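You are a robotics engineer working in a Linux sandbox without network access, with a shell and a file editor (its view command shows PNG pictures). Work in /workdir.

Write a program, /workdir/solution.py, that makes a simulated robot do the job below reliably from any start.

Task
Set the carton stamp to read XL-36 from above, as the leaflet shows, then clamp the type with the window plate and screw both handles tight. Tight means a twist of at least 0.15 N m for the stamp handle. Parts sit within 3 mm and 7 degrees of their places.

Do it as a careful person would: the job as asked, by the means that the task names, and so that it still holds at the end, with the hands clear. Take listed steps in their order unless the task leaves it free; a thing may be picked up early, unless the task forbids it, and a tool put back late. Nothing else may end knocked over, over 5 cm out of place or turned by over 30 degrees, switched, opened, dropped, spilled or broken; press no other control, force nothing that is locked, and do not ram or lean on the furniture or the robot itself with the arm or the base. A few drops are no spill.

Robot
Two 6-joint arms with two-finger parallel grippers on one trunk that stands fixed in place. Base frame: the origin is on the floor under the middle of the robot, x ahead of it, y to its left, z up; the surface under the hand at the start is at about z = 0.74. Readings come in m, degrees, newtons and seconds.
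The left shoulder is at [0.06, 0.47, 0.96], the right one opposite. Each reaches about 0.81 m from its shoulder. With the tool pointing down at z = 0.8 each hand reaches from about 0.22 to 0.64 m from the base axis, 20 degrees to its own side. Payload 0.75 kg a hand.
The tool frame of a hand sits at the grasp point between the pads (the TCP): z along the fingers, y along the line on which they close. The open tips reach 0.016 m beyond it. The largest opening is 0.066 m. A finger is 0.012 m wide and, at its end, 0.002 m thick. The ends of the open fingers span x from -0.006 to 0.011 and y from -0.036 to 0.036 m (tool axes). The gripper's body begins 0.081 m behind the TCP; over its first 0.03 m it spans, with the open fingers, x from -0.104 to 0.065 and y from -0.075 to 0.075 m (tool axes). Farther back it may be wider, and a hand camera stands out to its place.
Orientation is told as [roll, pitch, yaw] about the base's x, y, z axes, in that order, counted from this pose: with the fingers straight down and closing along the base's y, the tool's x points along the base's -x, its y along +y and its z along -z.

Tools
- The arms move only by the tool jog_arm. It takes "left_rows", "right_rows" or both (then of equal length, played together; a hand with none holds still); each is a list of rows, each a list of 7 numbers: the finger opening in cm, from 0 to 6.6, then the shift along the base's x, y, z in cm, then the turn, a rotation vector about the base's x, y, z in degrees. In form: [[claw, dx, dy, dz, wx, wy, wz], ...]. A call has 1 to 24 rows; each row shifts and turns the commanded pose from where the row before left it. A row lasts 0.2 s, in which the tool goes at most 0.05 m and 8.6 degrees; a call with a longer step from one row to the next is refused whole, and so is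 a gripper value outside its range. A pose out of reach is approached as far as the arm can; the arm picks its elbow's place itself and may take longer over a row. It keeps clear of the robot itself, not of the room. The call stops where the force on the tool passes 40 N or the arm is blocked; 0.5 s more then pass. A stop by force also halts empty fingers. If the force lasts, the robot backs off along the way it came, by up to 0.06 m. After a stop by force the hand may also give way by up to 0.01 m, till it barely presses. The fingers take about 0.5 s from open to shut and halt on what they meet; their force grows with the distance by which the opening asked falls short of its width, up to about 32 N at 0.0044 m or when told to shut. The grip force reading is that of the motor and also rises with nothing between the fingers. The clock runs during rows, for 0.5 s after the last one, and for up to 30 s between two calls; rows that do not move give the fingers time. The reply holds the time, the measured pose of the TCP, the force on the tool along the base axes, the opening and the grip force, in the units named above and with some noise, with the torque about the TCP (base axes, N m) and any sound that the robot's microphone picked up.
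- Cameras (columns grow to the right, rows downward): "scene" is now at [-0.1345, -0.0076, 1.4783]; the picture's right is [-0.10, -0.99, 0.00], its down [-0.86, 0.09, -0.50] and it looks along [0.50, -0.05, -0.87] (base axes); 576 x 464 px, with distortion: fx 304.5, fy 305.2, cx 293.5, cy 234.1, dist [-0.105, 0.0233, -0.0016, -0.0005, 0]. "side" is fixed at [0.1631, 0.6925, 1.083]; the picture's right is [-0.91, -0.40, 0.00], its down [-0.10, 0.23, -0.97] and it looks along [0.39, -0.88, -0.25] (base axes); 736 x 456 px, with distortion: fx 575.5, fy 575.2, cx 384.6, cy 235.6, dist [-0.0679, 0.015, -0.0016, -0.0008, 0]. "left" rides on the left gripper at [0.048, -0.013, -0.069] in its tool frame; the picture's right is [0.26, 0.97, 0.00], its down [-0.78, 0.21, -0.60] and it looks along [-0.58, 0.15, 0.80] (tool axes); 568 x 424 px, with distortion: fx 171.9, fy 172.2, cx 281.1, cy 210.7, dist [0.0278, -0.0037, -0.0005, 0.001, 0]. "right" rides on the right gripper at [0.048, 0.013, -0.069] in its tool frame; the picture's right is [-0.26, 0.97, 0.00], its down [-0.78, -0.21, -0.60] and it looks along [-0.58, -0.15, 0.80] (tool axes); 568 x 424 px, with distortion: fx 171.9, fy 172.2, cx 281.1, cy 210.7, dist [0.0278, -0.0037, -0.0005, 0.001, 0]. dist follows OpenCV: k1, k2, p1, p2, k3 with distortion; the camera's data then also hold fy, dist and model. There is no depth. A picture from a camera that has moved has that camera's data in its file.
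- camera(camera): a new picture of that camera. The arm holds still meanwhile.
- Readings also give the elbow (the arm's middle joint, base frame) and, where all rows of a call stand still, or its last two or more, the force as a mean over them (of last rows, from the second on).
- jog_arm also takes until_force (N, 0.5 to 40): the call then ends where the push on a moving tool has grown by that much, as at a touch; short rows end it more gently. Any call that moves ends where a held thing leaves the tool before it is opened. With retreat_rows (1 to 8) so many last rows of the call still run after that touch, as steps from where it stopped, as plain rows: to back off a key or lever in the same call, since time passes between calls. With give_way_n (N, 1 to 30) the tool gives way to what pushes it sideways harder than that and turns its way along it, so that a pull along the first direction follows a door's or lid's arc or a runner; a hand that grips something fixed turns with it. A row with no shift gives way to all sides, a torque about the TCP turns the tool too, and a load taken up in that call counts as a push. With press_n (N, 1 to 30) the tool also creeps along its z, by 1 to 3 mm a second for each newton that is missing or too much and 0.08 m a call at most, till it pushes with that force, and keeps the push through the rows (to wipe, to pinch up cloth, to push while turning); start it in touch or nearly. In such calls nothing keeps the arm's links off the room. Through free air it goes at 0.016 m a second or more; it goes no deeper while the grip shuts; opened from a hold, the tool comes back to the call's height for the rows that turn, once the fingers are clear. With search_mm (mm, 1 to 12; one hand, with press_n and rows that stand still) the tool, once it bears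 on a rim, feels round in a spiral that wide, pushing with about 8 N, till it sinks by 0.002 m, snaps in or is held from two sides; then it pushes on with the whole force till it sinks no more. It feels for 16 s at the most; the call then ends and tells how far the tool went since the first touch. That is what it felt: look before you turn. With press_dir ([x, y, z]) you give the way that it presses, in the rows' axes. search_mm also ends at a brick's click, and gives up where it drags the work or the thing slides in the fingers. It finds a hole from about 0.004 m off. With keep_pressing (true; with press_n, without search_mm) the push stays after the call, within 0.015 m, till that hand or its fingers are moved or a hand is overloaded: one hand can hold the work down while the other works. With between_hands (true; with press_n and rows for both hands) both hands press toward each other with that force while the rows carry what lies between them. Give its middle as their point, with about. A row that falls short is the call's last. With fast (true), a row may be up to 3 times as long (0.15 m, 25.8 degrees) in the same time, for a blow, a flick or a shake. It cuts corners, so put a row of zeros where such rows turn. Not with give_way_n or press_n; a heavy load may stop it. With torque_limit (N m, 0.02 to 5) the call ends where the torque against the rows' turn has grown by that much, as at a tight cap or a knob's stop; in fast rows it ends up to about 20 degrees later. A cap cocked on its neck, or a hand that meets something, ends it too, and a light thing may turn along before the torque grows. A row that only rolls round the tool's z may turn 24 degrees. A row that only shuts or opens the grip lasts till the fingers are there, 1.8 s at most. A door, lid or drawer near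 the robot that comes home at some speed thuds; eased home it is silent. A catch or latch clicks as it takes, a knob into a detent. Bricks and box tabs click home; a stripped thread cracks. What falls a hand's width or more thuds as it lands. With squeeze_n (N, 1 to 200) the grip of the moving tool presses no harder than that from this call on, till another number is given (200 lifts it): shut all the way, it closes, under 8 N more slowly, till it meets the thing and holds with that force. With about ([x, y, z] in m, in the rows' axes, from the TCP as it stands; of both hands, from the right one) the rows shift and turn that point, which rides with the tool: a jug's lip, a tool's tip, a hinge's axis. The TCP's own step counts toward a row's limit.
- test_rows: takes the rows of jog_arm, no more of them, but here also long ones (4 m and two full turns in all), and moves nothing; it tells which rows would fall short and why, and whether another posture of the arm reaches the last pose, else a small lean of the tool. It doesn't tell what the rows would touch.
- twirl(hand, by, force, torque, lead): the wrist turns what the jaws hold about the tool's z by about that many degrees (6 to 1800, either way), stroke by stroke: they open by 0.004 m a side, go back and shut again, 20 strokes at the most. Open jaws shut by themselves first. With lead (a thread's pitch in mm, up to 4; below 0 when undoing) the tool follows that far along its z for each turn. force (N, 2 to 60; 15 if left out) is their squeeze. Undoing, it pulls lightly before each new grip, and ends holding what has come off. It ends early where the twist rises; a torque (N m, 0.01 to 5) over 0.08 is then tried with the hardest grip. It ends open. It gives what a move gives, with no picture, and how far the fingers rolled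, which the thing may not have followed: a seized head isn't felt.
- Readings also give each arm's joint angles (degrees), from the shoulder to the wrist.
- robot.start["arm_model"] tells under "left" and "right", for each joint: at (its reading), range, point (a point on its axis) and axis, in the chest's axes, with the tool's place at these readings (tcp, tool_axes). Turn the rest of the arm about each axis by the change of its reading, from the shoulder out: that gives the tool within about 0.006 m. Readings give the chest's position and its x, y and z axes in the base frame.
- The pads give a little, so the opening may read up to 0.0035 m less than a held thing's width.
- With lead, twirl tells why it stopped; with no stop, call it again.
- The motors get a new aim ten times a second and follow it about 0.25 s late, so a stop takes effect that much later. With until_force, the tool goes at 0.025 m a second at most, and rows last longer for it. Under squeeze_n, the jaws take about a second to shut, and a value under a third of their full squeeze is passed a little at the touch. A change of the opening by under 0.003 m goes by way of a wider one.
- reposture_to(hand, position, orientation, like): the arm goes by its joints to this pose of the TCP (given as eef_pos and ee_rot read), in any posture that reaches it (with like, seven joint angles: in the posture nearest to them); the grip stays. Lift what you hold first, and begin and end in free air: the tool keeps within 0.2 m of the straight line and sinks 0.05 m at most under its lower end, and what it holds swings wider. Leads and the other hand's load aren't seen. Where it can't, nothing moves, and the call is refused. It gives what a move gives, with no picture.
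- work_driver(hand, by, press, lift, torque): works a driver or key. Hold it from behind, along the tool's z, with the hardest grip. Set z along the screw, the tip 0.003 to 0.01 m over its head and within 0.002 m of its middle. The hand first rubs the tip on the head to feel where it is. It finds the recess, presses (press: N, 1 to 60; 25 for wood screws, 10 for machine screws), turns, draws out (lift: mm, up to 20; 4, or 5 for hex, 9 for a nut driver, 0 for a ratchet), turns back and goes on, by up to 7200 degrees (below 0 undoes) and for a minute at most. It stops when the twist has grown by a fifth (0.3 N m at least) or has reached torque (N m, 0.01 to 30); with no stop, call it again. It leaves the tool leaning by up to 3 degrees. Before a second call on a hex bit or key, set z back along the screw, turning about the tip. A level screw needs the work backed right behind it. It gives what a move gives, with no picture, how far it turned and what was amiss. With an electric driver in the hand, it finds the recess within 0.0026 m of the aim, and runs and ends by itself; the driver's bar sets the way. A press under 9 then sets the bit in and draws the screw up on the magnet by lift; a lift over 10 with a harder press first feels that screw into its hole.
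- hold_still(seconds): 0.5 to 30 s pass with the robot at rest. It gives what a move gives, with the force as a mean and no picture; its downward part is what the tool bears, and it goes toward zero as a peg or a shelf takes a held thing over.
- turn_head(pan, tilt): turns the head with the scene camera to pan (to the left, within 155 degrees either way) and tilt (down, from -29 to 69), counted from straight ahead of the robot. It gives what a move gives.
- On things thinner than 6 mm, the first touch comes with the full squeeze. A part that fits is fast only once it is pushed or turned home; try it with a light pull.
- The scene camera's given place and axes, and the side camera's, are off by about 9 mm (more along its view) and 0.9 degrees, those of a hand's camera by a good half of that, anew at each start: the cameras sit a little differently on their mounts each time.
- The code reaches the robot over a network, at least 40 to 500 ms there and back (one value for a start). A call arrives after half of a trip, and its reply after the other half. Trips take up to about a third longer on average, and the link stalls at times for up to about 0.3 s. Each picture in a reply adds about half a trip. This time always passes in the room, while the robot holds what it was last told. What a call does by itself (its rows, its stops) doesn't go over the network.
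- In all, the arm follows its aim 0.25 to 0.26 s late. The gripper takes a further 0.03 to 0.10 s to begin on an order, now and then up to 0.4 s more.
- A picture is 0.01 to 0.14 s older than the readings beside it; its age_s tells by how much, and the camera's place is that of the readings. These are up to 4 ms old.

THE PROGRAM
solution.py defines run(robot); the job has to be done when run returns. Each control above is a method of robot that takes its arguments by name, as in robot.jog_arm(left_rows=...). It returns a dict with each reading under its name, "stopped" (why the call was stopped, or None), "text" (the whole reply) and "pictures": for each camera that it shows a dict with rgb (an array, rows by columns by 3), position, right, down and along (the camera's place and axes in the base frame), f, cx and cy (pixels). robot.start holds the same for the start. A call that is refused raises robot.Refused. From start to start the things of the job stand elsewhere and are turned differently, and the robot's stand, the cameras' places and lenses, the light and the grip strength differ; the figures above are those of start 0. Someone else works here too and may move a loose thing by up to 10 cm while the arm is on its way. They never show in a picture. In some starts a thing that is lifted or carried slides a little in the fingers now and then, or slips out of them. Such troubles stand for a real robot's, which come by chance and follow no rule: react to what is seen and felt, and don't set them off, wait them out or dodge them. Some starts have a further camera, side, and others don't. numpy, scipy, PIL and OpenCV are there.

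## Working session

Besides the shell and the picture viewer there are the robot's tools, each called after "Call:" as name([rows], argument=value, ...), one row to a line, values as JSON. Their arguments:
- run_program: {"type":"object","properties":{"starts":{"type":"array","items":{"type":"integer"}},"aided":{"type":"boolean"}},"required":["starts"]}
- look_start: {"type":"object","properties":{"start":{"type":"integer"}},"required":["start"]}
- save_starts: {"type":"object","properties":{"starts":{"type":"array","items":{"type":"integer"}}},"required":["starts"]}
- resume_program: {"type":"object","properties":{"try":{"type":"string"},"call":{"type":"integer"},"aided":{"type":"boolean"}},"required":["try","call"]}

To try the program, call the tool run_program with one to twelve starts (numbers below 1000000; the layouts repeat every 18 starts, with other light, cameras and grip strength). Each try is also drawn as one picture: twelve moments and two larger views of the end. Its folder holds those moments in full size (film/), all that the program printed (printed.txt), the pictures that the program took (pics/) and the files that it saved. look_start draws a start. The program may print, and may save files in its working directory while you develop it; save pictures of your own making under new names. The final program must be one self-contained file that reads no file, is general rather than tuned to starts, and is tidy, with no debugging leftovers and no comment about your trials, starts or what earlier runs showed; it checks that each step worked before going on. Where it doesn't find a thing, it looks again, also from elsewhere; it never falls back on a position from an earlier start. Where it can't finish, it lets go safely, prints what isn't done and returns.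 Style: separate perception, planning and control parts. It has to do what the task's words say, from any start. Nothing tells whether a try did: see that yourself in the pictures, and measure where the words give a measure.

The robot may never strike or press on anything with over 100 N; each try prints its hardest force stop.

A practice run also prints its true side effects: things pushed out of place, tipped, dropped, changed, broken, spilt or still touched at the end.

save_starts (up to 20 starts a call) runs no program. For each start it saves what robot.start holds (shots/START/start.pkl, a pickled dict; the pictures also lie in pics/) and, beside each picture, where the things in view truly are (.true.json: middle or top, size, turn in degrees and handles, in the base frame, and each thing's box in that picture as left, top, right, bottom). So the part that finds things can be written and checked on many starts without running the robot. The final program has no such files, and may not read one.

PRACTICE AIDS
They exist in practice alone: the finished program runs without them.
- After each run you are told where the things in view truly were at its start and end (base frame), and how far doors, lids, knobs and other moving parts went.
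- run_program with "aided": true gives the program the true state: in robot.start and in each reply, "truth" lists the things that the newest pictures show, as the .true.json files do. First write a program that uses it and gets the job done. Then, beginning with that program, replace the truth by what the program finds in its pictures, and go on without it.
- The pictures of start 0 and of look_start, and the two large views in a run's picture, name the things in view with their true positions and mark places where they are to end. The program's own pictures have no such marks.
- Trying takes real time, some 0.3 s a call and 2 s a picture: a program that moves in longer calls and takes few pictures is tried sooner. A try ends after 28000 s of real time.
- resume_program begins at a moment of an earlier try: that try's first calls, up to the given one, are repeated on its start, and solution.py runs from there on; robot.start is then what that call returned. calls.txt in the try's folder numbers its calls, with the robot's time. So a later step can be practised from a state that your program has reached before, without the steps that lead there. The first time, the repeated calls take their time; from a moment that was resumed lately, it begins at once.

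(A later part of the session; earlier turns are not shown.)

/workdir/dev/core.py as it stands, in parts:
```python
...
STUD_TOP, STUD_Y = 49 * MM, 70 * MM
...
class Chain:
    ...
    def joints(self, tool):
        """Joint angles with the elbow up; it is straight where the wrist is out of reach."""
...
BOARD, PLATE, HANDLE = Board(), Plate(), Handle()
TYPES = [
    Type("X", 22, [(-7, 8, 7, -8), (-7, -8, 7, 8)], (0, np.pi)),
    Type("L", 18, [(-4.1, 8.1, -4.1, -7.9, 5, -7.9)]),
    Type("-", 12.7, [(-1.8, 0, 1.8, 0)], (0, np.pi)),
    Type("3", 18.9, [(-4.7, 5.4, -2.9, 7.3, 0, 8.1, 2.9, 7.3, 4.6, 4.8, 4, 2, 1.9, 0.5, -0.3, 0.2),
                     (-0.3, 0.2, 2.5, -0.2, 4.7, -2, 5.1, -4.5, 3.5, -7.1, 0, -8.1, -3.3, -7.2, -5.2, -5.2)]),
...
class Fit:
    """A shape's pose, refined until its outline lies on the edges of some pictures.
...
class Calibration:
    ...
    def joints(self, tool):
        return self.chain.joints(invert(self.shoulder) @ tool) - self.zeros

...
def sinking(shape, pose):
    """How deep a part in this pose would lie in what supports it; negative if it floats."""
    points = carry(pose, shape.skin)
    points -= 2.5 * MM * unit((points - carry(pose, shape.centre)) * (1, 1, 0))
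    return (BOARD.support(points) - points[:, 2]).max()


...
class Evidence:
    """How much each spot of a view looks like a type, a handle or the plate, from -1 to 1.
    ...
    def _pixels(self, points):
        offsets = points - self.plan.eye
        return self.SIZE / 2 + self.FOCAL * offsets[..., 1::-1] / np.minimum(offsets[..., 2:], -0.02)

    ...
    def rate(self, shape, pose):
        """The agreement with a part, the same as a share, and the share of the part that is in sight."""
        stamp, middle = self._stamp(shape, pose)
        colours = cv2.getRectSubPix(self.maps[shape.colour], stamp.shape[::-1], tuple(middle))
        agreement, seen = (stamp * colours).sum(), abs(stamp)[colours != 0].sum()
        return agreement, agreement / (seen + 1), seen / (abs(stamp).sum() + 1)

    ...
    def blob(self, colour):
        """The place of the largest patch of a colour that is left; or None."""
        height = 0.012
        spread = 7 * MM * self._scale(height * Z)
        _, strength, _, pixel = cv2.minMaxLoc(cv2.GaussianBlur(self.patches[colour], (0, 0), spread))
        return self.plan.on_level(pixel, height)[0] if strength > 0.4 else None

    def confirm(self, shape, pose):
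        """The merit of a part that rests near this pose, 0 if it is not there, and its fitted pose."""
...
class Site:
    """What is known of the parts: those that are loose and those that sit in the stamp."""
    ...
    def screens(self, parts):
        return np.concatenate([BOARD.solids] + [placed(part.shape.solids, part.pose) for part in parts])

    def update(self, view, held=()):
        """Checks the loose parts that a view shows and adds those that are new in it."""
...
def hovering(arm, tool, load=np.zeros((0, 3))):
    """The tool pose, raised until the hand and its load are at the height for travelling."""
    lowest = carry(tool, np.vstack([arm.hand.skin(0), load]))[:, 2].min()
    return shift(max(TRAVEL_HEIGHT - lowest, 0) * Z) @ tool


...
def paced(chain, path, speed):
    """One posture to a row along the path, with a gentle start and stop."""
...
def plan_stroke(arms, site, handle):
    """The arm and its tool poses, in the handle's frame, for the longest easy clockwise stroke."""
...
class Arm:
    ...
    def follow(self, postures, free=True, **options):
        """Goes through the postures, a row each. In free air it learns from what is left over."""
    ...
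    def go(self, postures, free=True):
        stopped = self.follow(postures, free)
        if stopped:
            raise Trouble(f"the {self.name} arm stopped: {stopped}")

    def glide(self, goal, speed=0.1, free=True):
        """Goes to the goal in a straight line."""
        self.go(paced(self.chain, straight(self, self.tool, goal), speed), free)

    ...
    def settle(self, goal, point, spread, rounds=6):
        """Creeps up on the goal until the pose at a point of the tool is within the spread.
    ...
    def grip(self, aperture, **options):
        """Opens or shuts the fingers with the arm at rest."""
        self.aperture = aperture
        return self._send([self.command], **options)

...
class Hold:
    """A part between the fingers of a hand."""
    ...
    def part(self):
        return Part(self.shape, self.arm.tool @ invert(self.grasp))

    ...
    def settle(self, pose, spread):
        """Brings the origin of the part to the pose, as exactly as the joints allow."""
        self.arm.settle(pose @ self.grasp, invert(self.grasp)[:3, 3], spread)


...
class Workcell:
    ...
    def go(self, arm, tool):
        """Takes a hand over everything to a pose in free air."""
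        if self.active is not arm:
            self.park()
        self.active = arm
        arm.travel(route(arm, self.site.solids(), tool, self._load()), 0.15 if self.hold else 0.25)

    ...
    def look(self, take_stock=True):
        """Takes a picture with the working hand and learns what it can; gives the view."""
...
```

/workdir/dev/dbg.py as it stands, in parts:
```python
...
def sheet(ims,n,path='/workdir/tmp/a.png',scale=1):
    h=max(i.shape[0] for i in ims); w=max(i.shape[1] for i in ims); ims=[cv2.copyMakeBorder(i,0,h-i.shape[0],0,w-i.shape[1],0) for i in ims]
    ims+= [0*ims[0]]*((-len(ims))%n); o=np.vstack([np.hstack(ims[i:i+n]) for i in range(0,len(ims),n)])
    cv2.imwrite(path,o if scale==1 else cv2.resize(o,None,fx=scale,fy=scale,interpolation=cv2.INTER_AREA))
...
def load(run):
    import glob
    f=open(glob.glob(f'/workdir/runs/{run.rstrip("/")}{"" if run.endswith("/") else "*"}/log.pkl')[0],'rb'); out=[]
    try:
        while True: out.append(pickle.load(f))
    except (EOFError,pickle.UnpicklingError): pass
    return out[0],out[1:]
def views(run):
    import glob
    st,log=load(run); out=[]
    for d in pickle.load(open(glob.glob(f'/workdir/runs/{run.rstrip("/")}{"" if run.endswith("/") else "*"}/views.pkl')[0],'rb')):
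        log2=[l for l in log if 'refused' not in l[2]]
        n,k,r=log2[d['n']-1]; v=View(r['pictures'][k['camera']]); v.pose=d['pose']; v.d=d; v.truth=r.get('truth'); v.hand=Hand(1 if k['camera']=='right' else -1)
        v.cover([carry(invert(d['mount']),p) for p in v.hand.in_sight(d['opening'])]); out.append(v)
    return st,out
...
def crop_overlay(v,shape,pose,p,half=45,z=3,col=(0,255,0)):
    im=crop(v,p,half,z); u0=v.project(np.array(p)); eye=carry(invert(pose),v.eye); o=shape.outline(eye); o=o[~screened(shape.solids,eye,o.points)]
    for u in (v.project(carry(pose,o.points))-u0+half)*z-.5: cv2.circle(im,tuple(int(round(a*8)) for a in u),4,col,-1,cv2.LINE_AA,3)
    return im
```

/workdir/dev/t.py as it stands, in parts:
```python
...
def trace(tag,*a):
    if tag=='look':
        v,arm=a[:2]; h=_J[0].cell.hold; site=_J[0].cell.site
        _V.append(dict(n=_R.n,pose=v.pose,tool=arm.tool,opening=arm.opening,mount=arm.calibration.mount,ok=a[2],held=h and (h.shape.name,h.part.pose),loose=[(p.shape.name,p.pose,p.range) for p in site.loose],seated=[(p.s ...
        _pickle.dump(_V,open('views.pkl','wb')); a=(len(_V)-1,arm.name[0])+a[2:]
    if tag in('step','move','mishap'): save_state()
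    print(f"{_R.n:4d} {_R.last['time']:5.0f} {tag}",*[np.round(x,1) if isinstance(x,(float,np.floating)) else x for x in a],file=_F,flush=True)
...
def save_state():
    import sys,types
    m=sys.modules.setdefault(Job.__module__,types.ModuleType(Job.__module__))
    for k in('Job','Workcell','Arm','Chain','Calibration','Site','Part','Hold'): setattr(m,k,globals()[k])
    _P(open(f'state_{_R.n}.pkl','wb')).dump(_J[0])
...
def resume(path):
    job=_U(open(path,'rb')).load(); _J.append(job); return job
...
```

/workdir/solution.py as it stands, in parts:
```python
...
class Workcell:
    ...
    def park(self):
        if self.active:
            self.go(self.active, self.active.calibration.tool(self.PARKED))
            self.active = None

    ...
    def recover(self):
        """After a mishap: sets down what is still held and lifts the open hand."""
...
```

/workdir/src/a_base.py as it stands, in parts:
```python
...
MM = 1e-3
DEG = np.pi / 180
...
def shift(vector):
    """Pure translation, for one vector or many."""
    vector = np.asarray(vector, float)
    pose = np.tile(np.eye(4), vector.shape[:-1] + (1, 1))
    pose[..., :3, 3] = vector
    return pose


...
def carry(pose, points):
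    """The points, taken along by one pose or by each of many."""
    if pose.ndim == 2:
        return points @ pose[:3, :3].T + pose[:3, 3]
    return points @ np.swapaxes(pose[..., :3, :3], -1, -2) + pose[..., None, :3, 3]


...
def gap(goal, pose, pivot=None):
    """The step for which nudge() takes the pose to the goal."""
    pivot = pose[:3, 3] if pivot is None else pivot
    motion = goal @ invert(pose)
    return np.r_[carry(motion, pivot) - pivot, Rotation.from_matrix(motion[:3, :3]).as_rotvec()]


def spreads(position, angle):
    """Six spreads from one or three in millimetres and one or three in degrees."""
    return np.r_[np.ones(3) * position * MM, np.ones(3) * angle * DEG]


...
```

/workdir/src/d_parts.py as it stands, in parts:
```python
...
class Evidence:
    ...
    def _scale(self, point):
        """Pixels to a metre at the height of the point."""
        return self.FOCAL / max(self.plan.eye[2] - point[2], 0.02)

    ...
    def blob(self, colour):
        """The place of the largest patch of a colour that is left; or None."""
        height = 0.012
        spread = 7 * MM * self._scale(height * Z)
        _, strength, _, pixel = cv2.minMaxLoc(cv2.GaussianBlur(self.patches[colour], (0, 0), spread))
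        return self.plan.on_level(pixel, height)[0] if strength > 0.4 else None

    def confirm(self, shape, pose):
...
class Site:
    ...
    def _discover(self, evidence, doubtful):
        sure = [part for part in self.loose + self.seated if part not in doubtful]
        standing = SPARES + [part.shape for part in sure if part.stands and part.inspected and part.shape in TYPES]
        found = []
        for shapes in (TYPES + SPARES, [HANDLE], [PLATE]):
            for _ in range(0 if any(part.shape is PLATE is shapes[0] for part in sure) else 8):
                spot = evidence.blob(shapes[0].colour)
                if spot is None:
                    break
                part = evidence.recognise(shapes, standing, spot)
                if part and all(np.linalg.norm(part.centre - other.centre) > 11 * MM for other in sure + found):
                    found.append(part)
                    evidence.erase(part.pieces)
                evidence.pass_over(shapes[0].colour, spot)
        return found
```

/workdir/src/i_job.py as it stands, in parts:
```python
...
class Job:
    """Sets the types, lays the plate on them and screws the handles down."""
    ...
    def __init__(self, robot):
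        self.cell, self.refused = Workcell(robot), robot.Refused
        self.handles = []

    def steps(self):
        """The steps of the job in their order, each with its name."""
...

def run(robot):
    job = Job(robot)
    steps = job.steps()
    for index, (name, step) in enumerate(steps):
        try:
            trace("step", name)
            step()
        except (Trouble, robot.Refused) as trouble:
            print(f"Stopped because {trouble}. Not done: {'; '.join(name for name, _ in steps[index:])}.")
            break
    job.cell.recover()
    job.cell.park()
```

View /workdir/tmp/a.png

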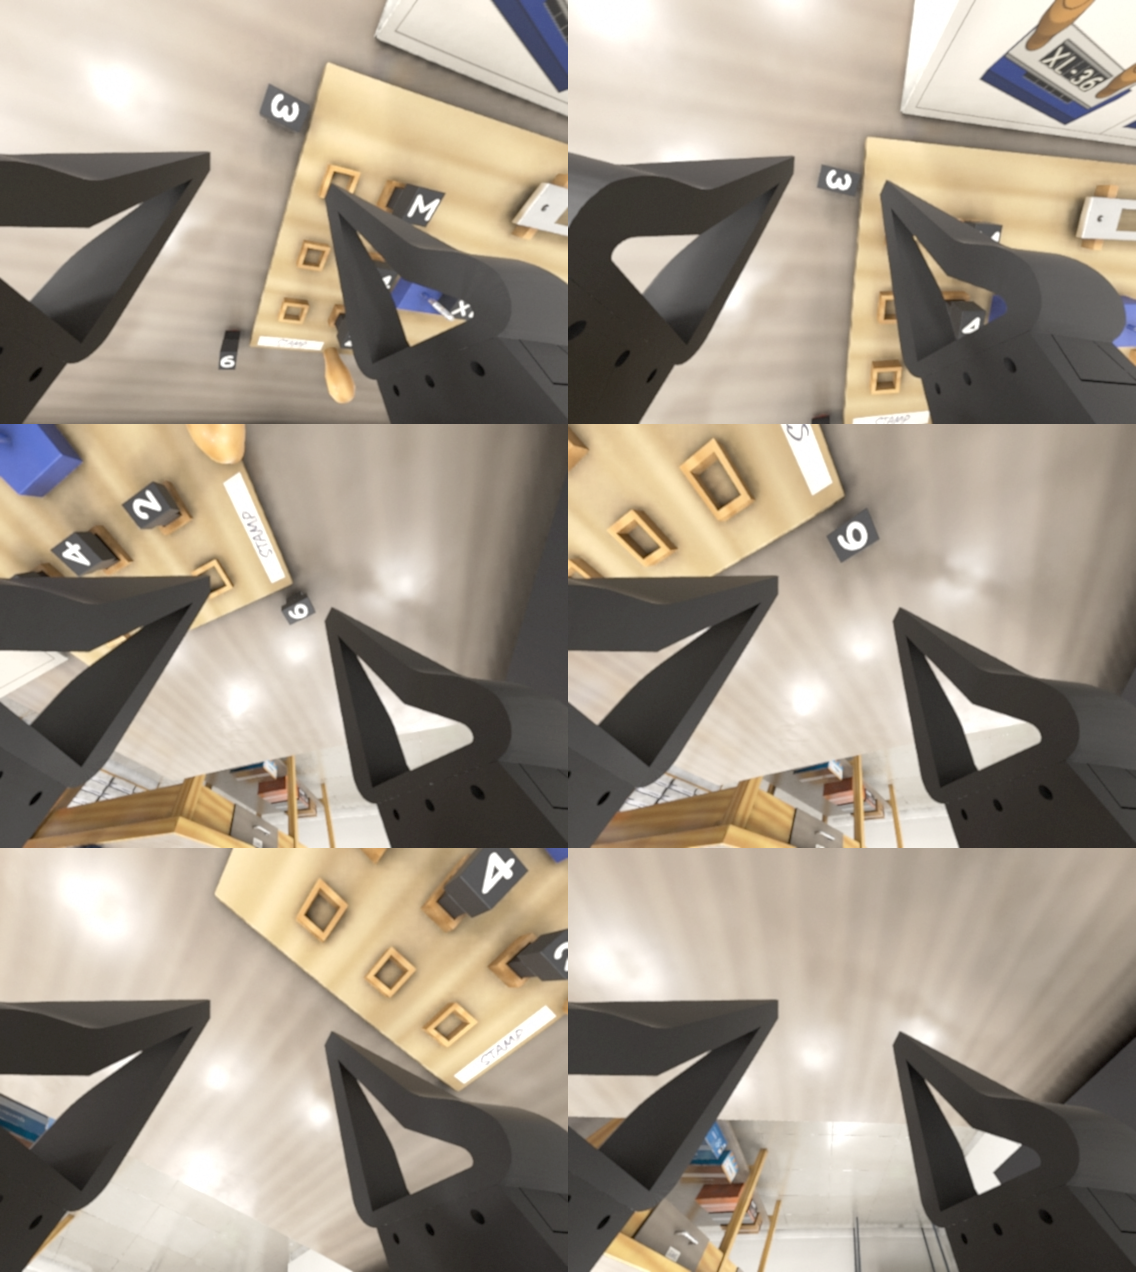

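```bash
cd /workdir; cat > tmp/q2.py <<'E'
import sys; sys.path.insert(0,'/workdir/dev')
from dbg import *
st,V=views('018')
ims=[]
for i in (28,35,36):
    v=V[i]; site=Site(shift([.52,-.12,.751]))
    p=[x for x in v.d['loose'] if x[0]=='6'][0][1]
    ev=Evidence(v,BOARD.lookalikes,site.screens([]))
    print(i,'dist',np.linalg.norm(v.eye-p[:3,3]),'rate',ev.rate(TYPES[4],p),'confirm',ev.confirm(TYPES[4],p)[0], 'blob',ev.blob('dark'))
    f=Fit(TYPES[4],p,[v],spreads((4,4,.3),(.3,.3,8)),(3,2,1.5),site.screens([]),carry(p,TYPES[4].centre)); print(f.share,f.matched,sinking(TYPES[4],f.pose))
    c=ev._pixels(carry(p,TYPES[4].centre)); m=cv2.getRectSubPix(ev.maps['dark'],(90,90),tuple(c))
    ims+=[crop_overlay(v,TYPES[4],f.pose,carry(p,TYPES[4].centre)),cv2.resize(cv2.cvtColor((127+127*m).astype(np.uint8),cv2.COLOR_GRAY2BGR),None,fx=3,fy=3)]
    site.update(v); print([(q.shape.name,q.centre/MM) for q in site.loose])
sheet(ims,2)
E
python tmp/q2.py
```

```text
28 dist 0.17218538657303747 rate (np.float32(528.35596), np.float32(0.5586634), np.float32(0.9989426)) confirm 481.6546564132493 blob None
0.9479937884894682 92.68152521610625 0.00017065230184281147
[('handle', array([-136.9 ,  118.38,   15.36]))]
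35 dist 0.21707557586207138 rate (np.float32(311.99686), np.float32(0.3974482), np.float32(0.9987261)) confirm 266.2420792706907 blob [-0.14  0.26  0.01]
0.9149334602698822 57.51061115730135 8.158273770597115e-05
[('6', array([-135.06,  269.94,    4.96]))]
36 dist 0.17076760305512578 rate (np.float32(566.3657), np.float32(0.66709745), np.float32(0.99882215)) confirm 480.06923274406137 blob None
0.9106751326841587 90.16544936234536 0.00015369445149841267
[]
```

View /workdir/tmp/a.png

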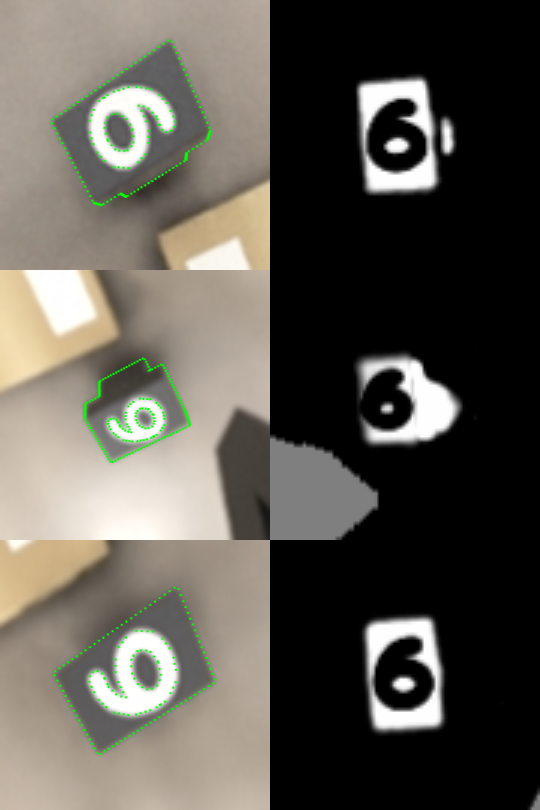

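```bash
cd /workdir; python - <<'E'
import re
p='src/d_parts.py'; s=open(p).read()
s=s.replace('''        height = 0.012
        spread = 7 * MM * self._scale(height * Z)
        _, strength, _, pixel = cv2.minMaxLoc(cv2.GaussianBlur(self.patches[colour], (0, 0), spread))
''','''        height = 0.012
        scale = self._scale(height * Z)
        filled = cv2.morphologyEx(self.patches[colour], cv2.MORPH_CLOSE, np.ones((1 + round(6 * MM * scale),) * 2))
        _, strength, _, pixel = cv2.minMaxLoc(cv2.GaussianBlur(filled, (0, 0), 7 * MM * scale))
''')
s=s.replace('''            for _ in range(0 if any(part.shape is PLATE is shapes[0] for part in sure) else 8):
                spot = evidence.blob(shapes[0].colour)
''','''            spots = [part.centre for part in doubtful if part.shape in shapes]
            for _ in range(0 if any(part.shape is PLATE is shapes[0] for part in sure) else 8):
                spot = spots.pop(0) if spots else evidence.blob(shapes[0].colour)
''')
open(p,'w').write(s)
E
cat build.py dev/rec.py; head -5 runs/018_start2/calls.txt; sed -n 131,136p runs/018_start2/calls.txt
```

```text
import glob,sys,re
text='\n\n\n'.join(open(f).read().strip('\n') for f in sorted(glob.glob('/workdir/src/*.py')))+'\n'
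open('/workdir/dev/core.py','w').write(text+'\n\ndef trace(*a): pass\n')
if len(sys.argv)>1 and sys.argv[1]=='final':
    text=''.join(l for l in text.splitlines(True) if not re.match(r'\s*trace\(',l) and not l.rstrip().endswith('# dev'))
    open('/workdir/solution.py','w').write(text)
elif len(sys.argv)>1: open('/workdir/solution.py','w').write(text+'\n\n'+open('/workdir/dev/rec.py').read()+'\n\n'+open(sys.argv[1]).read())
import pickle as _pickle, time as _time
class Recorder:
    def __init__(s,robot):
        s._r=robot; s.start=robot.start; s.Refused=robot.Refused; s.f=open('log.pkl','wb'); _pickle.dump(robot.start,s.f); s.n=0; s.truth={}; s.last=robot.start; s._t(robot.start)
    def _t(s,r):
        if r.get('truth'): s.truth=r['truth']
    def __getattr__(s,name):
        def call(**k):
            try: r=getattr(s._r,name)(**k)
            except s._r.Refused as e:
                _pickle.dump((name,k,{'refused':str(e)}),s.f); s.f.flush(); raise
            s.n+=1; _pickle.dump((name,k,r),s.f); s.f.flush(); s._t(r)
            if 'time' in r: s.last=r
            return r
        return call
1 1.9 s reposture_to
2 3.9 s reposture_to
3 5.4 s turn_head
4 5.7 s camera
5 9.6 s jog_arm
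131 282.4 s jog_arm
132 284.6 s jog_arm
133 284.9 s camera
134 288.0 s jog_arm
135 288.3 s camera
136 291.4 s jog_arm
```

```bash
cd /workdir; python - <<'E'
p='src/i_job.py'; s=open(p).read()
s=s.replace('''        self.handles = []

''','''        self.handles, self.done = [], 0

    def carry_out(self):
        """Takes the steps in their order, and leaves the hands open and clear whatever happens."""
        steps = self.steps()
        try:
            for name, step in steps[self.done:]:
                trace("step", name)
                step()
                self.done += 1
        except (Trouble, self.refused) as trouble:
            print(f"Stopped because {trouble}. Not done: {'; '.join(name for name, _ in steps[self.done:])}.")
        self.cell.recover()
        self.cell.park()

''',1)
s=s[:s.index('def run(robot)')]+'''def run(robot):
    Job(robot).carry_out()
'''
open(p,'w').write(s)
p='build.py'; s=open(p).read()
s=s.replace("open(sys.argv[1]).read())","open(sys.argv[1]).read()+(f'''\ndef main(robot):\n    job=resume('/workdir/runs/{sys.argv[2]}/state_{sys.argv[3]}.pkl'); {sys.argv[4] if len(sys.argv)>4 else 'pass'}\n    job.carry_out()\n''' if len(sys.argv)>2 else ''))")
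open(p,'w').write(s)
E
python build.py dev/t.py 018_start2 133 'job.done=5'; tail -5 solution.py
```

```text
    print('calls',_R.n,'sim',_R.last['time'],'real %.0f'%(_time.time()-_t0),'mishaps',[l[11:70] for l in L if ' mishap ' in l])

def main(robot):
    job=resume('/workdir/runs/018_start2/state_133.pkl'); job.done=5
    job.carry_out()
```

Call:
resume_program(try="018_start2", call=133, aided=true)

```text
start 2: the program ran to its end; ended at 495 s after 112 calls; force stops 0; side effects: none; picture: runs/019_start2/film.png
truly, at the start (base frame, m): letter x type middle [0.389, -0.068, 0.767], turned 73.0 degrees; letter l type middle [0.415, -0.145, 0.767], turned 13.0 degrees; dash type middle [0.357, -0.116, 0.756], turned -45.0 degrees; figure three type middle [0.658, 0.15, 0.756], turned 171.0 degrees; figure six type middle [0.385, 0.15, 0.756], turned -85.0 degrees; window plate middle [0.64, -0.19, 0.763], turned -90.0 degrees; stamp handle middle [0.383, 0.009, 0.775], turned 72.0 degrees; stamp handle middle [0.393, -0.235, 0.775], turned -10.0 degrees; figure two type middle [0.455, 0.02, 0.767], turned -90.0 degrees; figure four type middle [0.535, 0.02, 0.767], turned -90.0 degrees; letter m type middle [0.615, 0.02, 0.767], turned -90.0 degrees; stamp frame middle [0.52, -0.12, 0.775], turned -90.0 degrees; stamp board middle [0.54, -0.12, 0.75], turned -90.0 degrees
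truly, at the end (base frame, m): letter x type middle [0.52, -0.084, 0.767], turned -90.0 degrees; letter l type middle [0.52, -0.104, 0.767], turned -90.0 degrees; dash type middle [0.52, -0.119, 0.767], turned 90.0 degrees; figure three type middle [0.52, -0.135, 0.767], turned -90.0 degrees; figure six type middle [0.52, -0.155, 0.767], turned -90.0 degrees; window plate middle [0.52, -0.119, 0.785], turned -90.0 degrees; stamp handle middle [0.52, -0.19, 0.818], turned 74.0 degrees; stamp handle middle [0.52, -0.05, 0.818], turned -7.0 degrees
calls 112 sim 495.0 real 293 mishaps []
```

```bash
cd /workdir; cat runs/019_start2/trace.txt | cut -c1-200; head -3 runs/019_start2/calls.txt; tail -3 runs/019_start2/calls.txt
```

```text
   0   285 step setting the type 6
   2   288 look 0 r True [ 0.4 -0.1 -0.4 -0.   0.1 -0.1]
   2   288 move 6 left False [-135.1  269.8    4.9] True [-70.  75.   0.]
   5   298 look 1 l True [ 0.4  0.1  0.1 -0.   0.  -0. ]
   7   302 at grasp [-0.4 -0.  -0.6 -0.2  0.1  0.1]
   8   304 gripped 31.0 32.0
  11   309 look 2 l True [ 0.2 -0.2  0.3 -0.   0.1  0.1]
  11   309 held 6 0.82/80 0.84/82 [-1.   0.2  0.1 -0.4 -0.5 -0. ] [-1.2  0.2  0.5 -0.8 -0.3 -0.3] False
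  13   315 set down [ 3.5 -2.5 -0.1 -0.7 -0.4  0.2]
  15   318 move 6 right True [-66.6  72.7  16. ] True [  0.  -35.1   0. ]
  18   326 look 3 r True [-0.   0.1  0.  -0.   0.   0. ]
  20   329 look 4 r True [ 0.  -0.1  0.1 -0.   0.   0. ]
  20   329 move 6 right True [-67.4  73.5  15.9] True [  0.  -35.1   0. ]
  22   332 look 5 r True [-0.   0.  -0.1 -0.   0.   0. ]
  24   336 at grasp [ 0.2 -1.   0.  -0.   0.1  0.1]
  25   338 gripped 31.0 32.0
  28   344 look 6 r True [-0.3 -0.5  0.2  0.  -0.  -0. ]
  28   344 held 6 0.99/101 0.99/101 [-0.1  0.1  0.2 -0.8  0.4 -0.2] [-0.1  0.1  0.3 -1.1  0.6 -0.4] False
  30   347 look 7 r True [-0.2 -0.3 -0.3  0.1 -0.   0. ]
  30   347 held 6 0.89/91 0.94/96 [ 0.4  0.3  0.3 -0.1  0.4 -0.1] [ 0.4  0.3  0.3 -0.8  2.  -0.2] False
  32   350 aligned [-0.4 -0.3 -0.2  0.7 -0.2 -0.2]
  33   353 lowered [ 0.4  0.6 -3.9 -0.   0.1 -0.2]
  34   353 look 8 r True [-0.2 -0.4 -0.  -0.   0.  -0. ]
  34   353 held 6 0.98/86 0.98/86 [ 0.2  0.2 -0.2 -0.2 -0.1  0.2] [ 0.2  0.2 -0.2 -0.4 -0.1  0.1] False
  34   353 foot -3.8
  36   357 slid [ 0.7 -0.2  0.1  0.2 -0.   0. ]
  39   361 look 9 r True [-0.1 -0.3  0.2  0.  -0.  -0. ]
  39   361 seated 6 0.98/70 [  0.7 -35.5  -0.3] [ 0.1 -1.3  0.1]
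  39   361 step laying the window plate
  41   364 look 10 r True [ 0.3  0.1 -0.3 -0.1  0.  -0. ]
  41   364 move plate right True [120.1 -70.2  12.5] True [ 0.  0. 35.]
  44   375 look 11 r True [ 0.1 -0.2 -0.1  0.   0.  -0. ]
  46   380 at grasp [ 0.1  0.7  0.1  0.1 -0.   0.1]
  47   382 gripped 37.0 37.8
  50   387 look 12 r True [-0.4  0.1 -0.1 -0.1  0.  -0.1]
  50   387 held plate 0.99/332 0.99/332 [ 0.8 -0.1 -0.   0.4 -0.1  0.1] [ 0.8 -0.1 -0.   0.4 -0.1  0.1] False
  52   390 look 13 r True [-0.1  0.2  0.1 -0.   0.  -0.1]
  52   390 held plate 0.99/331 0.99/330 [ 0.4 -0.  -0.1 -0.  -0.  -0.1] [ 0.4 -0.  -0.2 -0.1 -0.  -0.1] False
  53   392 aligned [-0.3 -0.4 -0.  -0.1  0.  -0.1]
  54   395 lowered [ 0.2 -0.2 -4.7  0.  -0.3  0. ]
  55   395 look 14 r True [-0.1  0.1 -0.1 -0.   0.  -0.1]
  55   395 held plate 0.99/334 0.99/334 [ 0.   0.2  0.3  0.1  0.1 -0. ] [ 0.   0.2  0.3  0.1  0.1 -0. ] False
  55   395 foot -5.0
  56   397 plate down [ 1.2  0.7  6.3  0.3 -0.6  0.1]
  59   400 look 15 r True [ 0.   0.2  0.1 -0.1  0.  -0. ]
  59   400 seated plate 0.95/324 [ 0.8  0.6 32.4] [ 0.  -0.8  0.1]
  59   400 step fitting the left handle
  61   404 look 16 r True [ 0.1  0.   0.2  0.  -0.   0. ]
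  61   404 move handle right True [-127.3 -115.2   24.5] True [ 0.  70.  42.5]
  63   407 look 17 r True [ 0.   0.4  0.4 -0.1  0.   0. ]
  66   413 at grasp [-0.5 -1.  -0.4 -0.2 -0.1 -0.1]
  67   414 gripped 30.5 32.0
  70   420 look 18 r True [ 0.   0.1 -0.1 -0.  -0.  -0. ]
  70   420 held handle 0.87/30 0.94/31 [ 0.9 -0.   0.2  0.2 -0.2  0.1] [ 1.  -0.1 -0.   2.2 -1.   1.4] False
  72   423 look 19 r True [-0.3  0.2  0.  -0.  -0.  -0. ]
  72   423 held handle 0.89/31 0.93/31 [-0.2 -0.   0.   0.2 -0.3  0.1] [-0.1 -0.1 -0.1  2.8 -1.2  1.8] False
  78   433 aligned [ 0.2 -0.4 -1.2 -0.2 -1.5 -6.3]
  79   435 lowered [-0.1  0.4 -5.9  0.1 -0.  -0.1]
  80   435 look 20 r True [ 0.3  0.4  0.  -0.  -0.   0. ]
  80   435 held handle 0.82/28 0.64/31 [ 0.  -0.   0.7  0.1 -0.1  0. ] [-0.9 -0.2  2.4  0.3  6.3  0.1] True
  80   435 foot -7.0
  81   438 handle down [-0.   1.1  2.7  0.1 -0.1  0.3]
  84   441 look 21 r True [ 0.2  0.3 -0.  -0.1  0.  -0. ]
  84   441 seated handle 0.76/48 [-0.1 70.  42.4] [-0.5  0.1  0. ]
  84   441 step fitting the right handle
  86   444 look 22 r True [-0.1 -0.1  0.4 -0.  -0.  -0. ]
  86   444 move handle right True [-137.2  128.6   24.5] True [  0.  -70.   42.5]
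  89   454 look 23 r True [-0.2  0.3 -0.1 -0.  -0.  -0. ]
  91   459 at grasp [ 0.6 -0.7  0.6 -0.   0.  -0.3]
  92   460 gripped 30.0 32.0
  95   467 look 24 r True [ 0.1 -0.1  0.3  0.   0.   0. ]
  95   467 held handle 0.72/42 0.72/43 [ 0.4 -0.2  0.7  0.1 -0.2 -0. ] [ 0.4 -0.3  0.8  0.1 -0.2 -0.1] False
  97   470 look 25 r True [ 0.5  0.1 -0.1 -0.   0.1  0. ]
  97   470 held handle 0.76/45 0.76/45 [ 0.1 -0.1  0.1 -0.1  0.  -0. ] [ 0.1 -0.1  0.1 -0.2  0.  -0. ] False
 103   480 aligned [ 2.6  1.3  1.2  0.3 -0.1  1.1]
 104   482 lowered [ 0.1 -0.6 -5.7 -0.1 -0.2  0.1]
 105   482 look 26 r True [ 0.1 -0.1  0.2 -0.   0.  -0. ]
 105   482 held handle 0.78/45 0.80/46 [ 0.  -0.2 -0.3  0.1  0.7 -0. ] [ 0.  -0.2 -0.3  0.1  0.9 -0.1] False
 105   482 foot -5.4
 106   485 handle down [-0.2  0.1  0.4  0.  -0.1  0.1]
 109   488 look 27 r True [ 0.4 -0.   0.2  0.   0.1 -0.1]
 109   488 seated handle 0.75/57 [ -0.2 -70.4  42.8] [-0.3  0.2 -0. ]
 109   488 step screwing the handles tight
1 1.9 s reposture_to
2 3.9 s reposture_to
3 5.4 s turn_head
243 489.4 s jog_arm
244 491.0 s jog_arm
245 495.0 s jog_arm
```

View /workdir/runs/019_start2/film.png

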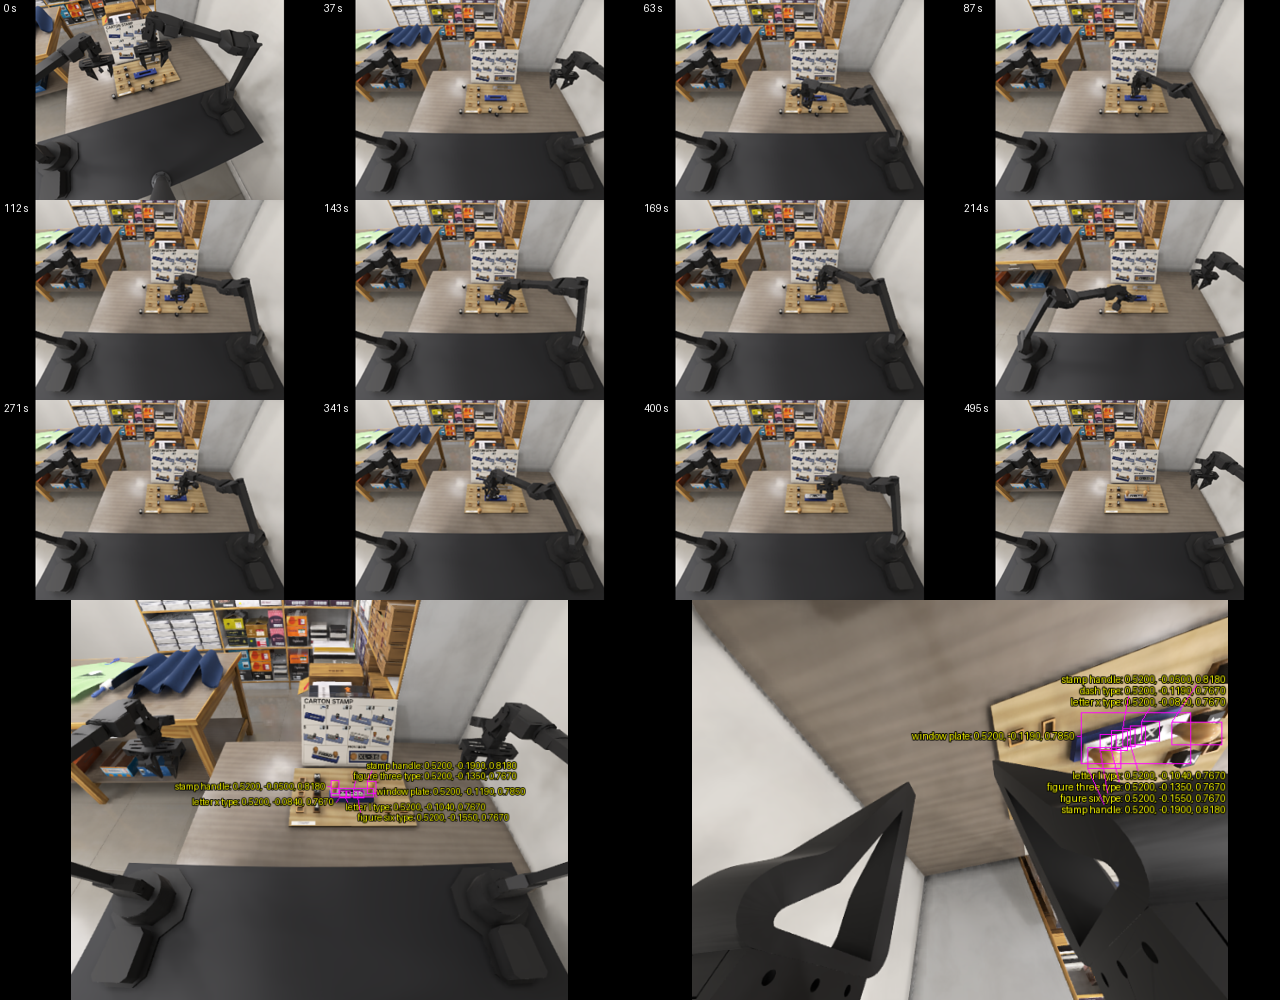

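```bash
cd /workdir
cat > dev/s1.py <<'E'
def truth_of(robot,y):
    for t in robot.truth:
        if t['name']=='stamp handle':
            m=[v for k,v in t.items() if k.startswith('middle')][0]
            if abs(m[1]-y)<.02: return {k:v for k,v in t.items() if k not in('name','box') and not k.startswith('size')}
def main(robot):
    job=resume('/workdir/runs/019_start2/state_109.pkl'); cell=job.cell
    h=job.handles[1]; h.pose=shift([0,-STUD_Y,0.0425])
    t=_time.time(); arm,stroke=plan_stroke(cell.arms,cell.site,h)
    trace('stroke',arm.name,len(stroke)*5,np.arccos(-stroke[0][2,2])/DEG,_time.time()-t)
    arm.aperture=44*MM
    cell.go(arm,hovering(arm,h.pose@stroke[0])); cell.look(False)
    arm.glide(h.pose@stroke[0],0.04); arm.settle(h.pose@stroke[0],Hold.PADS,spreads(1,1.5),2)
    total=0
    for k in range(12):
        arm.grip(0)
        n=len(stroke); drop=np.linspace(0,n*5/360*MM,n)
        tools=shift(-drop[:,None]*Z)@h.pose@stroke
        y0=arm.tool
        stopped=arm.follow(paced(arm.chain,arm.calibration.joints(tools),0.2),free=False,torque_limit=0.15)
        r=arm.reply
        trace('stroke',k,arm.opening/MM,stopped,np.array(r[arm.name+'_torque'])*100,np.array(r[arm.name+'_ft_force']),gap(arm.tool,tools[-1])/spreads(1,1))
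        if stopped: trace('text',r['text'])
        arm.grip(44*MM)
        cell.look(False); trace('truth',truth_of(robot,-.19))
        if stopped: break
        h.pose=shift(-drop[-1]*Z)@h.pose
        arm.go(paced(arm.chain,arm.calibration.joints(h.pose@stroke[::-1]),0.2))
        trace('back',gap(arm.tool,h.pose@stroke[0])/spreads(1,1))
    save_state()
E
cat dev/t.py dev/s1.py > tmp/tail.py; python build.py tmp/tail.py
```

```text
(no output)
```

Call:
resume_program(try="019_start2", call=242, aided=true)

```text
start 2: the program ran to its end; ended at 517 s after 10 calls; force stops 0; side effects: none; picture: runs/020_start2/film.png
truly, at the start (base frame, m): letter x type middle [0.389, -0.068, 0.767], turned 73.0 degrees; letter l type middle [0.415, -0.145, 0.767], turned 13.0 degrees; dash type middle [0.357, -0.116, 0.756], turned -45.0 degrees; figure three type middle [0.658, 0.15, 0.756], turned 171.0 degrees; figure six type middle [0.385, 0.15, 0.756], turned -85.0 degrees; window plate middle [0.64, -0.19, 0.763], turned -90.0 degrees; stamp handle middle [0.383, 0.009, 0.775], turned 72.0 degrees; stamp handle middle [0.393, -0.235, 0.775], turned -10.0 degrees; figure two type middle [0.455, 0.02, 0.767], turned -90.0 degrees; figure four type middle [0.535, 0.02, 0.767], turned -90.0 degrees; letter m type middle [0.615, 0.02, 0.767], turned -90.0 degrees; stamp frame middle [0.52, -0.12, 0.775], turned -90.0 degrees; stamp board middle [0.54, -0.12, 0.75], turned -90.0 degrees
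truly, at the end (base frame, m): letter x type middle [0.52, -0.084, 0.767], turned -90.0 degrees; letter l type middle [0.52, -0.104, 0.767], turned -90.0 degrees; dash type middle [0.52, -0.119, 0.767], turned 90.0 degrees; figure three type middle [0.52, -0.135, 0.767], turned -90.0 degrees; figure six type middle [0.52, -0.155, 0.767], turned -90.0 degrees; window plate middle [0.52, -0.119, 0.785], turned -90.0 degrees; stamp handle middle [0.52, -0.19, 0.817], turned 120.0 degrees; stamp handle middle [0.52, -0.05, 0.818], turned -7.0 degrees; stamp frame middle [0.52, -0.12, 0.775], turned -90.0 degrees; stamp board middle [0.54, -0.12, 0.75], turned -90.0 degrees; figure four type middle [0.535, 0.02, 0.767], turned -90.0 degrees; figure two type middle [0.455, 0.02, 0.767], turned -90.0 degrees; letter m type middle [0.615, 0.02, 0.767], turned -90.0 degrees; stamp leaflet middle [0.819, -0.119, 0.873], turned -91.0 degrees
Traceback (most recent call last):
  File "solution.py", line 2050, in run
    try: (main if 'main' in globals() else _run)(_R)
         ~~~~~~~~~~~~~~~~~~~~~~~~~~~~~~~~~~~~~~~^^^^
  File "solution.py", line 2078, in main
    cell.look(False); trace('truth',truth_of(robot,-.19))
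                                    ~~~~~~~~^^^^^^^^^^^^
  File "solution.py", line 2057, in truth_of
    m=[v for k,v in t.items() if k.startswith('middle')][0]
      ~~~~~~~~~~~~~~~~~~~~~~~~~~~~~~~~~~~~~~~~~~~~~~~~~~^^^
IndexError: list index out of range

calls 10 sim 516.3 real 139 mishaps []
```

```bash
cd /workdir; grep -v " look " runs/020_start2/trace.txt | cut -c1-900
```

```text
   0   488 stroke right 320 0.0 0.4
   8   515 stroke 0 30.0 None [-9. 21.  7.] [15.2  7.8 -2.6] [ 0.1  0.5 -0.   0.  -0.2  0.6]
Traceback (most recent call last):
  File "solution.py", line 2050, in run
    try: (main if 'main' in globals() else _run)(_R)
         ~~~~~~~~~~~~~~~~~~~~~~~~~~~~~~~~~~~~~~~^^^^
  File "solution.py", line 2078, in main
    cell.look(False); trace('truth',truth_of(robot,-.19))
                                    ~~~~~~~~^^^^^^^^^^^^
  File "solution.py", line 2057, in truth_of
    m=[v for k,v in t.items() if k.startswith('middle')][0]
      ~~~~~~~~~~~~~~~~~~~~~~~~~~~~~~~~~~~~~~~~~~~~~~~~~~^^^
IndexError: list index out of range
```

```bash
cd /workdir; python - <<'E'
import sys; sys.path.insert(0,'/workdir/dev')
from dbg import *
st,log=load('020')
for n,k,r in log[-4:]:
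    print(n,{a:b for a,b in k.items() if 'rows' not in a}, r.get('text','')[:1200]); 
print([t for t in log[-1][2]['truth'] if 'handle' in t['name']])
E
```

```text
jog_arm {'torque_limit': 0.15} time: 509.9
left_eef_pos: [0.363, 0.4444, 1.0404]
left_ee_rot: [0.0, -0.3, 0.2]
left_ft_force: [0.3, -0.6, 0.2]
left_torque: [-0.02, -0.01, 0.0]
left_width: 0.041
left_finger_force: 0.0
left_joint angles: [4.9, -10.4, 0.0, 105.3, -0.1, 84.9, 5.0]
left_elbow: [0.0639, 0.4699, 1.266]
right_eef_pos: [0.5231, -0.1895, 0.8326]
right_ee_rot: [-2.6, 0.1, 14.7]
right_ft_force: [12.7, 8.8, -3.3]
right_torque: [0.0, 0.3, 0.05]
right_width: 0.03
right_finger_force: 22.1
right_joint angles: [32.1, 46.5, 0.0, 61.1, -2.5, 73.3, 18.1]
right_elbow: [0.2791, -0.332, 1.1229]
right joints allow a turn about the tool's z of: [150.0, -190.0]
chest position: [0.0001, 0.0001, 0.9599]
chest axes: [[1.0, 0.0, 0.0], [0.0, 1.0, 0.0], [0.0, 0.0, 1.0]]
head pan, tilt: [0.0, 50.1]
jog_arm {'torque_limit': 0.15} time: 515.1
left_eef_pos: [0.363, 0.4444, 1.0404]
left_ee_rot: [0.0, -0.3, 0.2]
left_ft_force: [-0.8, 0.5, -0.7]
left_torque: [-0.02, 0.01, 0.03]
left_width: 0.041
left_finger_force: 0.0
left_joint angles: [4.9, -10.4, 0.0, 105.3, -0.1, 84.9, 5.0]
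left_elbow: [0.0639, 0.4699, 1.266]
right_eef_pos: [0.5178, -0.1921, 0.8324]
right_ee_rot: [1.8, -0.9, -131.4]
right_ft_force: [15.2, 7.8, -2.6]
right_torque: [-0.09, 0.21, 0.07]
right_width: 0.03
right_finger_force: 21.7
right_joint angles: [32.0, 44.7, 0.0, 64.6, -2.0, 71.0, 164.0]
right_elbow: [0.275, -0.336, 1.131]
right joints allow a turn about the tool's z of: [10.0, -340.0]
chest position: [0.0002, 0.0001, 0.9599]
chest axes: [[1.0, 0.0, -0.0001], [0.0, 1.0, 0.0], [0.0001, 0.0, 1.0]]
head pan, tilt: [0.0, 50.1]
jog_arm {} time: 516.3
left_eef_pos: [0.363, 0.4444, 1.0404]
left_ee_rot: [0.0, -0.3, 0.2]
left_ft_force: [0.3, 0.0, 0.6]
left_mean force: [0.08, -0.31, 0.02]
left_torque: [0.01, 0.0, 0.01]
left_width: 0.041
left_finger_force: 0.0
left_joint angles: [4.9, -10.4, 0.0, 105.3, -0.1, 84.9, 5.0]
left_elbow: [0.0639, 0.4699, 1.266]
right_eef_pos: [0.5178, -0.1922, 0.8325]
right_ee_rot: [1.8, -0.9, -131.7]
right_ft_force: [9.6, 6.1, -2.0]
right_mean force: [10.88, 6.93, -2.57]
right_torque: [0.08, -0.07, -0.01]
right_width: 0.044
right_finger_force: 0.1
right_joint angles: [32.0, 44.7, 0.0, 64.6, -2.0, 71.0, 164.3]
right_elbow: [0.275, -0.336, 1.131]
right joints allow a turn about the tool's z of: [10.0, -340.0]
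chest position: [0.0001, 0.0001, 0.9599]
chest axes: [[1.0, 0.0, 0.0], [0.0, 1.0, 0.0], [0.0, 0.0, 1.0]]
head pan, tilt: [0.0, 50.1]
camera {'camera': 'right'} taken
[{'name': 'stamp handle', 'centre': [0.52, -0.19, 0.817], 'size': [0.032, 0.032, 0.049], 'yaw': 120.0, 'tilt': 0, 'foot_top_z': [0.793, 0.842]}, {'name': 'stamp handle', 'centre': [0.52, -0.05, 0.818], 'size': [0.032, 0.032, 0.049], 'yaw': -7.0, 'tilt': 0, 'foot_top_z': [0.794, 0.843]}]
```

```bash
cd /workdir; python - <<'E'
p='dev/s1.py'; s=open(p).read()
s=s.replace('''            m=[v for k,v in t.items() if k.startswith('middle')][0]
            if abs(m[1]-y)<.02: return {k:v for k,v in t.items() if k not in('name','box') and not k.startswith('size')}''','''            if abs(t['centre'][1]-y)<.02: return t['yaw'],t['foot_top_z'][0],[k for k in t if k not in('name','centre','size','yaw','tilt','foot_top_z')]''')
s=s.replace("r['text'])","r['text'][:200])")
open(p,'w').write(s)
E
cat dev/t.py dev/s1.py > tmp/tail.py; python build.py tmp/tail.py
```

```text
(no output)
```

Call:
resume_program(try="019_start2", call=242, aided=true)

```text
start 2: the program ran to its end; ended at 729 s after 66 calls; force stops 0; side effects: none; picture: runs/021_start2/film.png
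truly, at the start (base frame, m): letter x type middle [0.389, -0.068, 0.767], turned 73.0 degrees; letter l type middle [0.415, -0.145, 0.767], turned 13.0 degrees; dash type middle [0.357, -0.116, 0.756], turned -45.0 degrees; figure three type middle [0.658, 0.15, 0.756], turned 171.0 degrees; figure six type middle [0.385, 0.15, 0.756], turned -85.0 degrees; window plate middle [0.64, -0.19, 0.763], turned -90.0 degrees; stamp handle middle [0.383, 0.009, 0.775], turned 72.0 degrees; stamp handle middle [0.393, -0.235, 0.775], turned -10.0 degrees; figure two type middle [0.455, 0.02, 0.767], turned -90.0 degrees; figure four type middle [0.535, 0.02, 0.767], turned -90.0 degrees; letter m type middle [0.615, 0.02, 0.767], turned -90.0 degrees; stamp frame middle [0.52, -0.12, 0.775], turned -90.0 degrees; stamp board middle [0.54, -0.12, 0.75], turned -90.0 degrees
truly, at the end (base frame, m): letter x type middle [0.52, -0.086, 0.767], turned -91.0 degrees; letter l type middle [0.519, -0.106, 0.767], turned -91.0 degrees; dash type middle [0.519, -0.121, 0.767], turned 89.0 degrees; figure three type middle [0.518, -0.137, 0.767], turned -91.0 degrees; figure six type middle [0.518, -0.157, 0.767], turned -92.0 degrees; window plate middle [0.519, -0.122, 0.789], turned -92.0 degrees; stamp handle middle [0.517, -0.192, 0.811], turned 56.0 degrees; stamp handle middle [0.52, -0.054, 0.822], turned -8.0 degrees; stamp frame middle [0.518, -0.122, 0.775], turned -91.0 degrees; stamp board middle [0.54, -0.12, 0.75], turned -90.0 degrees; figure four type middle [0.535, 0.02, 0.767], turned -90.0 degrees; figure two type middle [0.455, 0.02, 0.767], turned -90.0 degrees; letter m type middle [0.615, 0.02, 0.767], turned -90.0 degrees; stamp leaflet middle [0.819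, -0.119, 0.873], turned -91.0 degrees
calls 66 sim 728.9 real 206 mishaps []
```

```bash
cd /workdir; grep -v " look " runs/021_start2/trace.txt | cut -c1-400
```

```text
   0   488 stroke right 320 0.0 0.4
   9   519 stroke 0 30.0 None [-12.  -4.   7.] [ 8.4  5.1 -2.5] [ 0.3  0.4  0.9  0.2 -0.2  0.2]
  11   520 truth (120.0, 0.793, [])
  13   532 back [-2.6 -0.9 -3.2 -0.4  0.3 -0.1]
  16   547 stroke 1 30.7 None [-5. 38.  3.] [11.1  6.3 -1.7] [-2.1 -1.9 -2.7 -0.1  0.9  0.1]
  18   549 truth (166.0, 0.792, [])
  20   560 back [ 1.  -0.3 -1.9  0.1 -0.2 -0.1]
  23   575 stroke 2 30.0 None [10. -8.  4.] [5.1 3.5 0. ] [-1.4  0.4 -1.5  0.3  0.3  0.1]
  25   576 truth (-149.0, 0.791, [])
  27   588 back [-0.9  0.1 -2.2  0.2  0.1 -0.2]
  30   602 stroke 3 30.7 None [-8. 35.  6.] [13.3  8.5 -0.4] [-0.1  0.4 -1.7 -0.1  0.3  0.7]
  32   603 truth (-102.0, 0.79, [])
  34   614 back [-0.9  0.8 -2.8  0.2 -0.1  0.3]
  37   627 stroke 4 30.0 None [-4. 31. -1.] [15.1  9.8  0.3] [-1.1 -0.9 -2.3 -0.2  0.1  0.4]
  39   628 truth (-58.0, 0.789, [])
  41   640 back [-1.9 -1.3 -2.1  0.   0.2 -0.1]
  44   655 stroke 5 30.7 None [-22.  28.   4.] [12.2  8.  -0.5] [-1.3 -1.7 -2.2 -0.4  0.3  0.1]
  46   656 truth (-12.0, 0.789, [])
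  48   668 back [-2.6 -0.9 -4.2 -0.2  0.   0. ]
  51   682 stroke 6 30.0 None [ 9. 33.  2.] [ 3.2  0.8 -0.1] [-2.7 -2.1 -4.3 -0.3  0.5  0. ]
  53   683 truth (32.0, 0.788, [])
  55   695 back [-1.8 -1.8 -7.6 -0.1  0.3 -0.4]
  58   712 stroke 7 29.5 None [-13.  35.   5.] [12.4  6.2  0.4] [-3.8 -2.1 -8.9 -0.7  0.9  0.6]
  60   713 truth (80.0, 0.787, [])
  62   724 back [-2.7 -0.8 -5.6 -0.1  0.1 -0. ]
  64   728 stroke 8 30.0 stopped in row 7 (right hand): the torque grew by the amount asked; the commanded pose is now the measured one [ 38. -26.  -5.] [-8.8 -5.5  0.2] [ -2.9   1.7  -4.6  -0.4   0.1 -70. ]
  64   728 text time: 727.7
left_eef_pos: [0.363, 0.4444, 1.0405]
left_ee_rot: [0.0, -0.3, 0.2]
left_ft_force: [-0.4, -0.9, 0.2]
left_torque: [0.01, -0.01, -0.02]
left_width: 0.041
left_finger_force: 0.1
left_joint a
  66   729 truth (56.0, 0.787, [])
```

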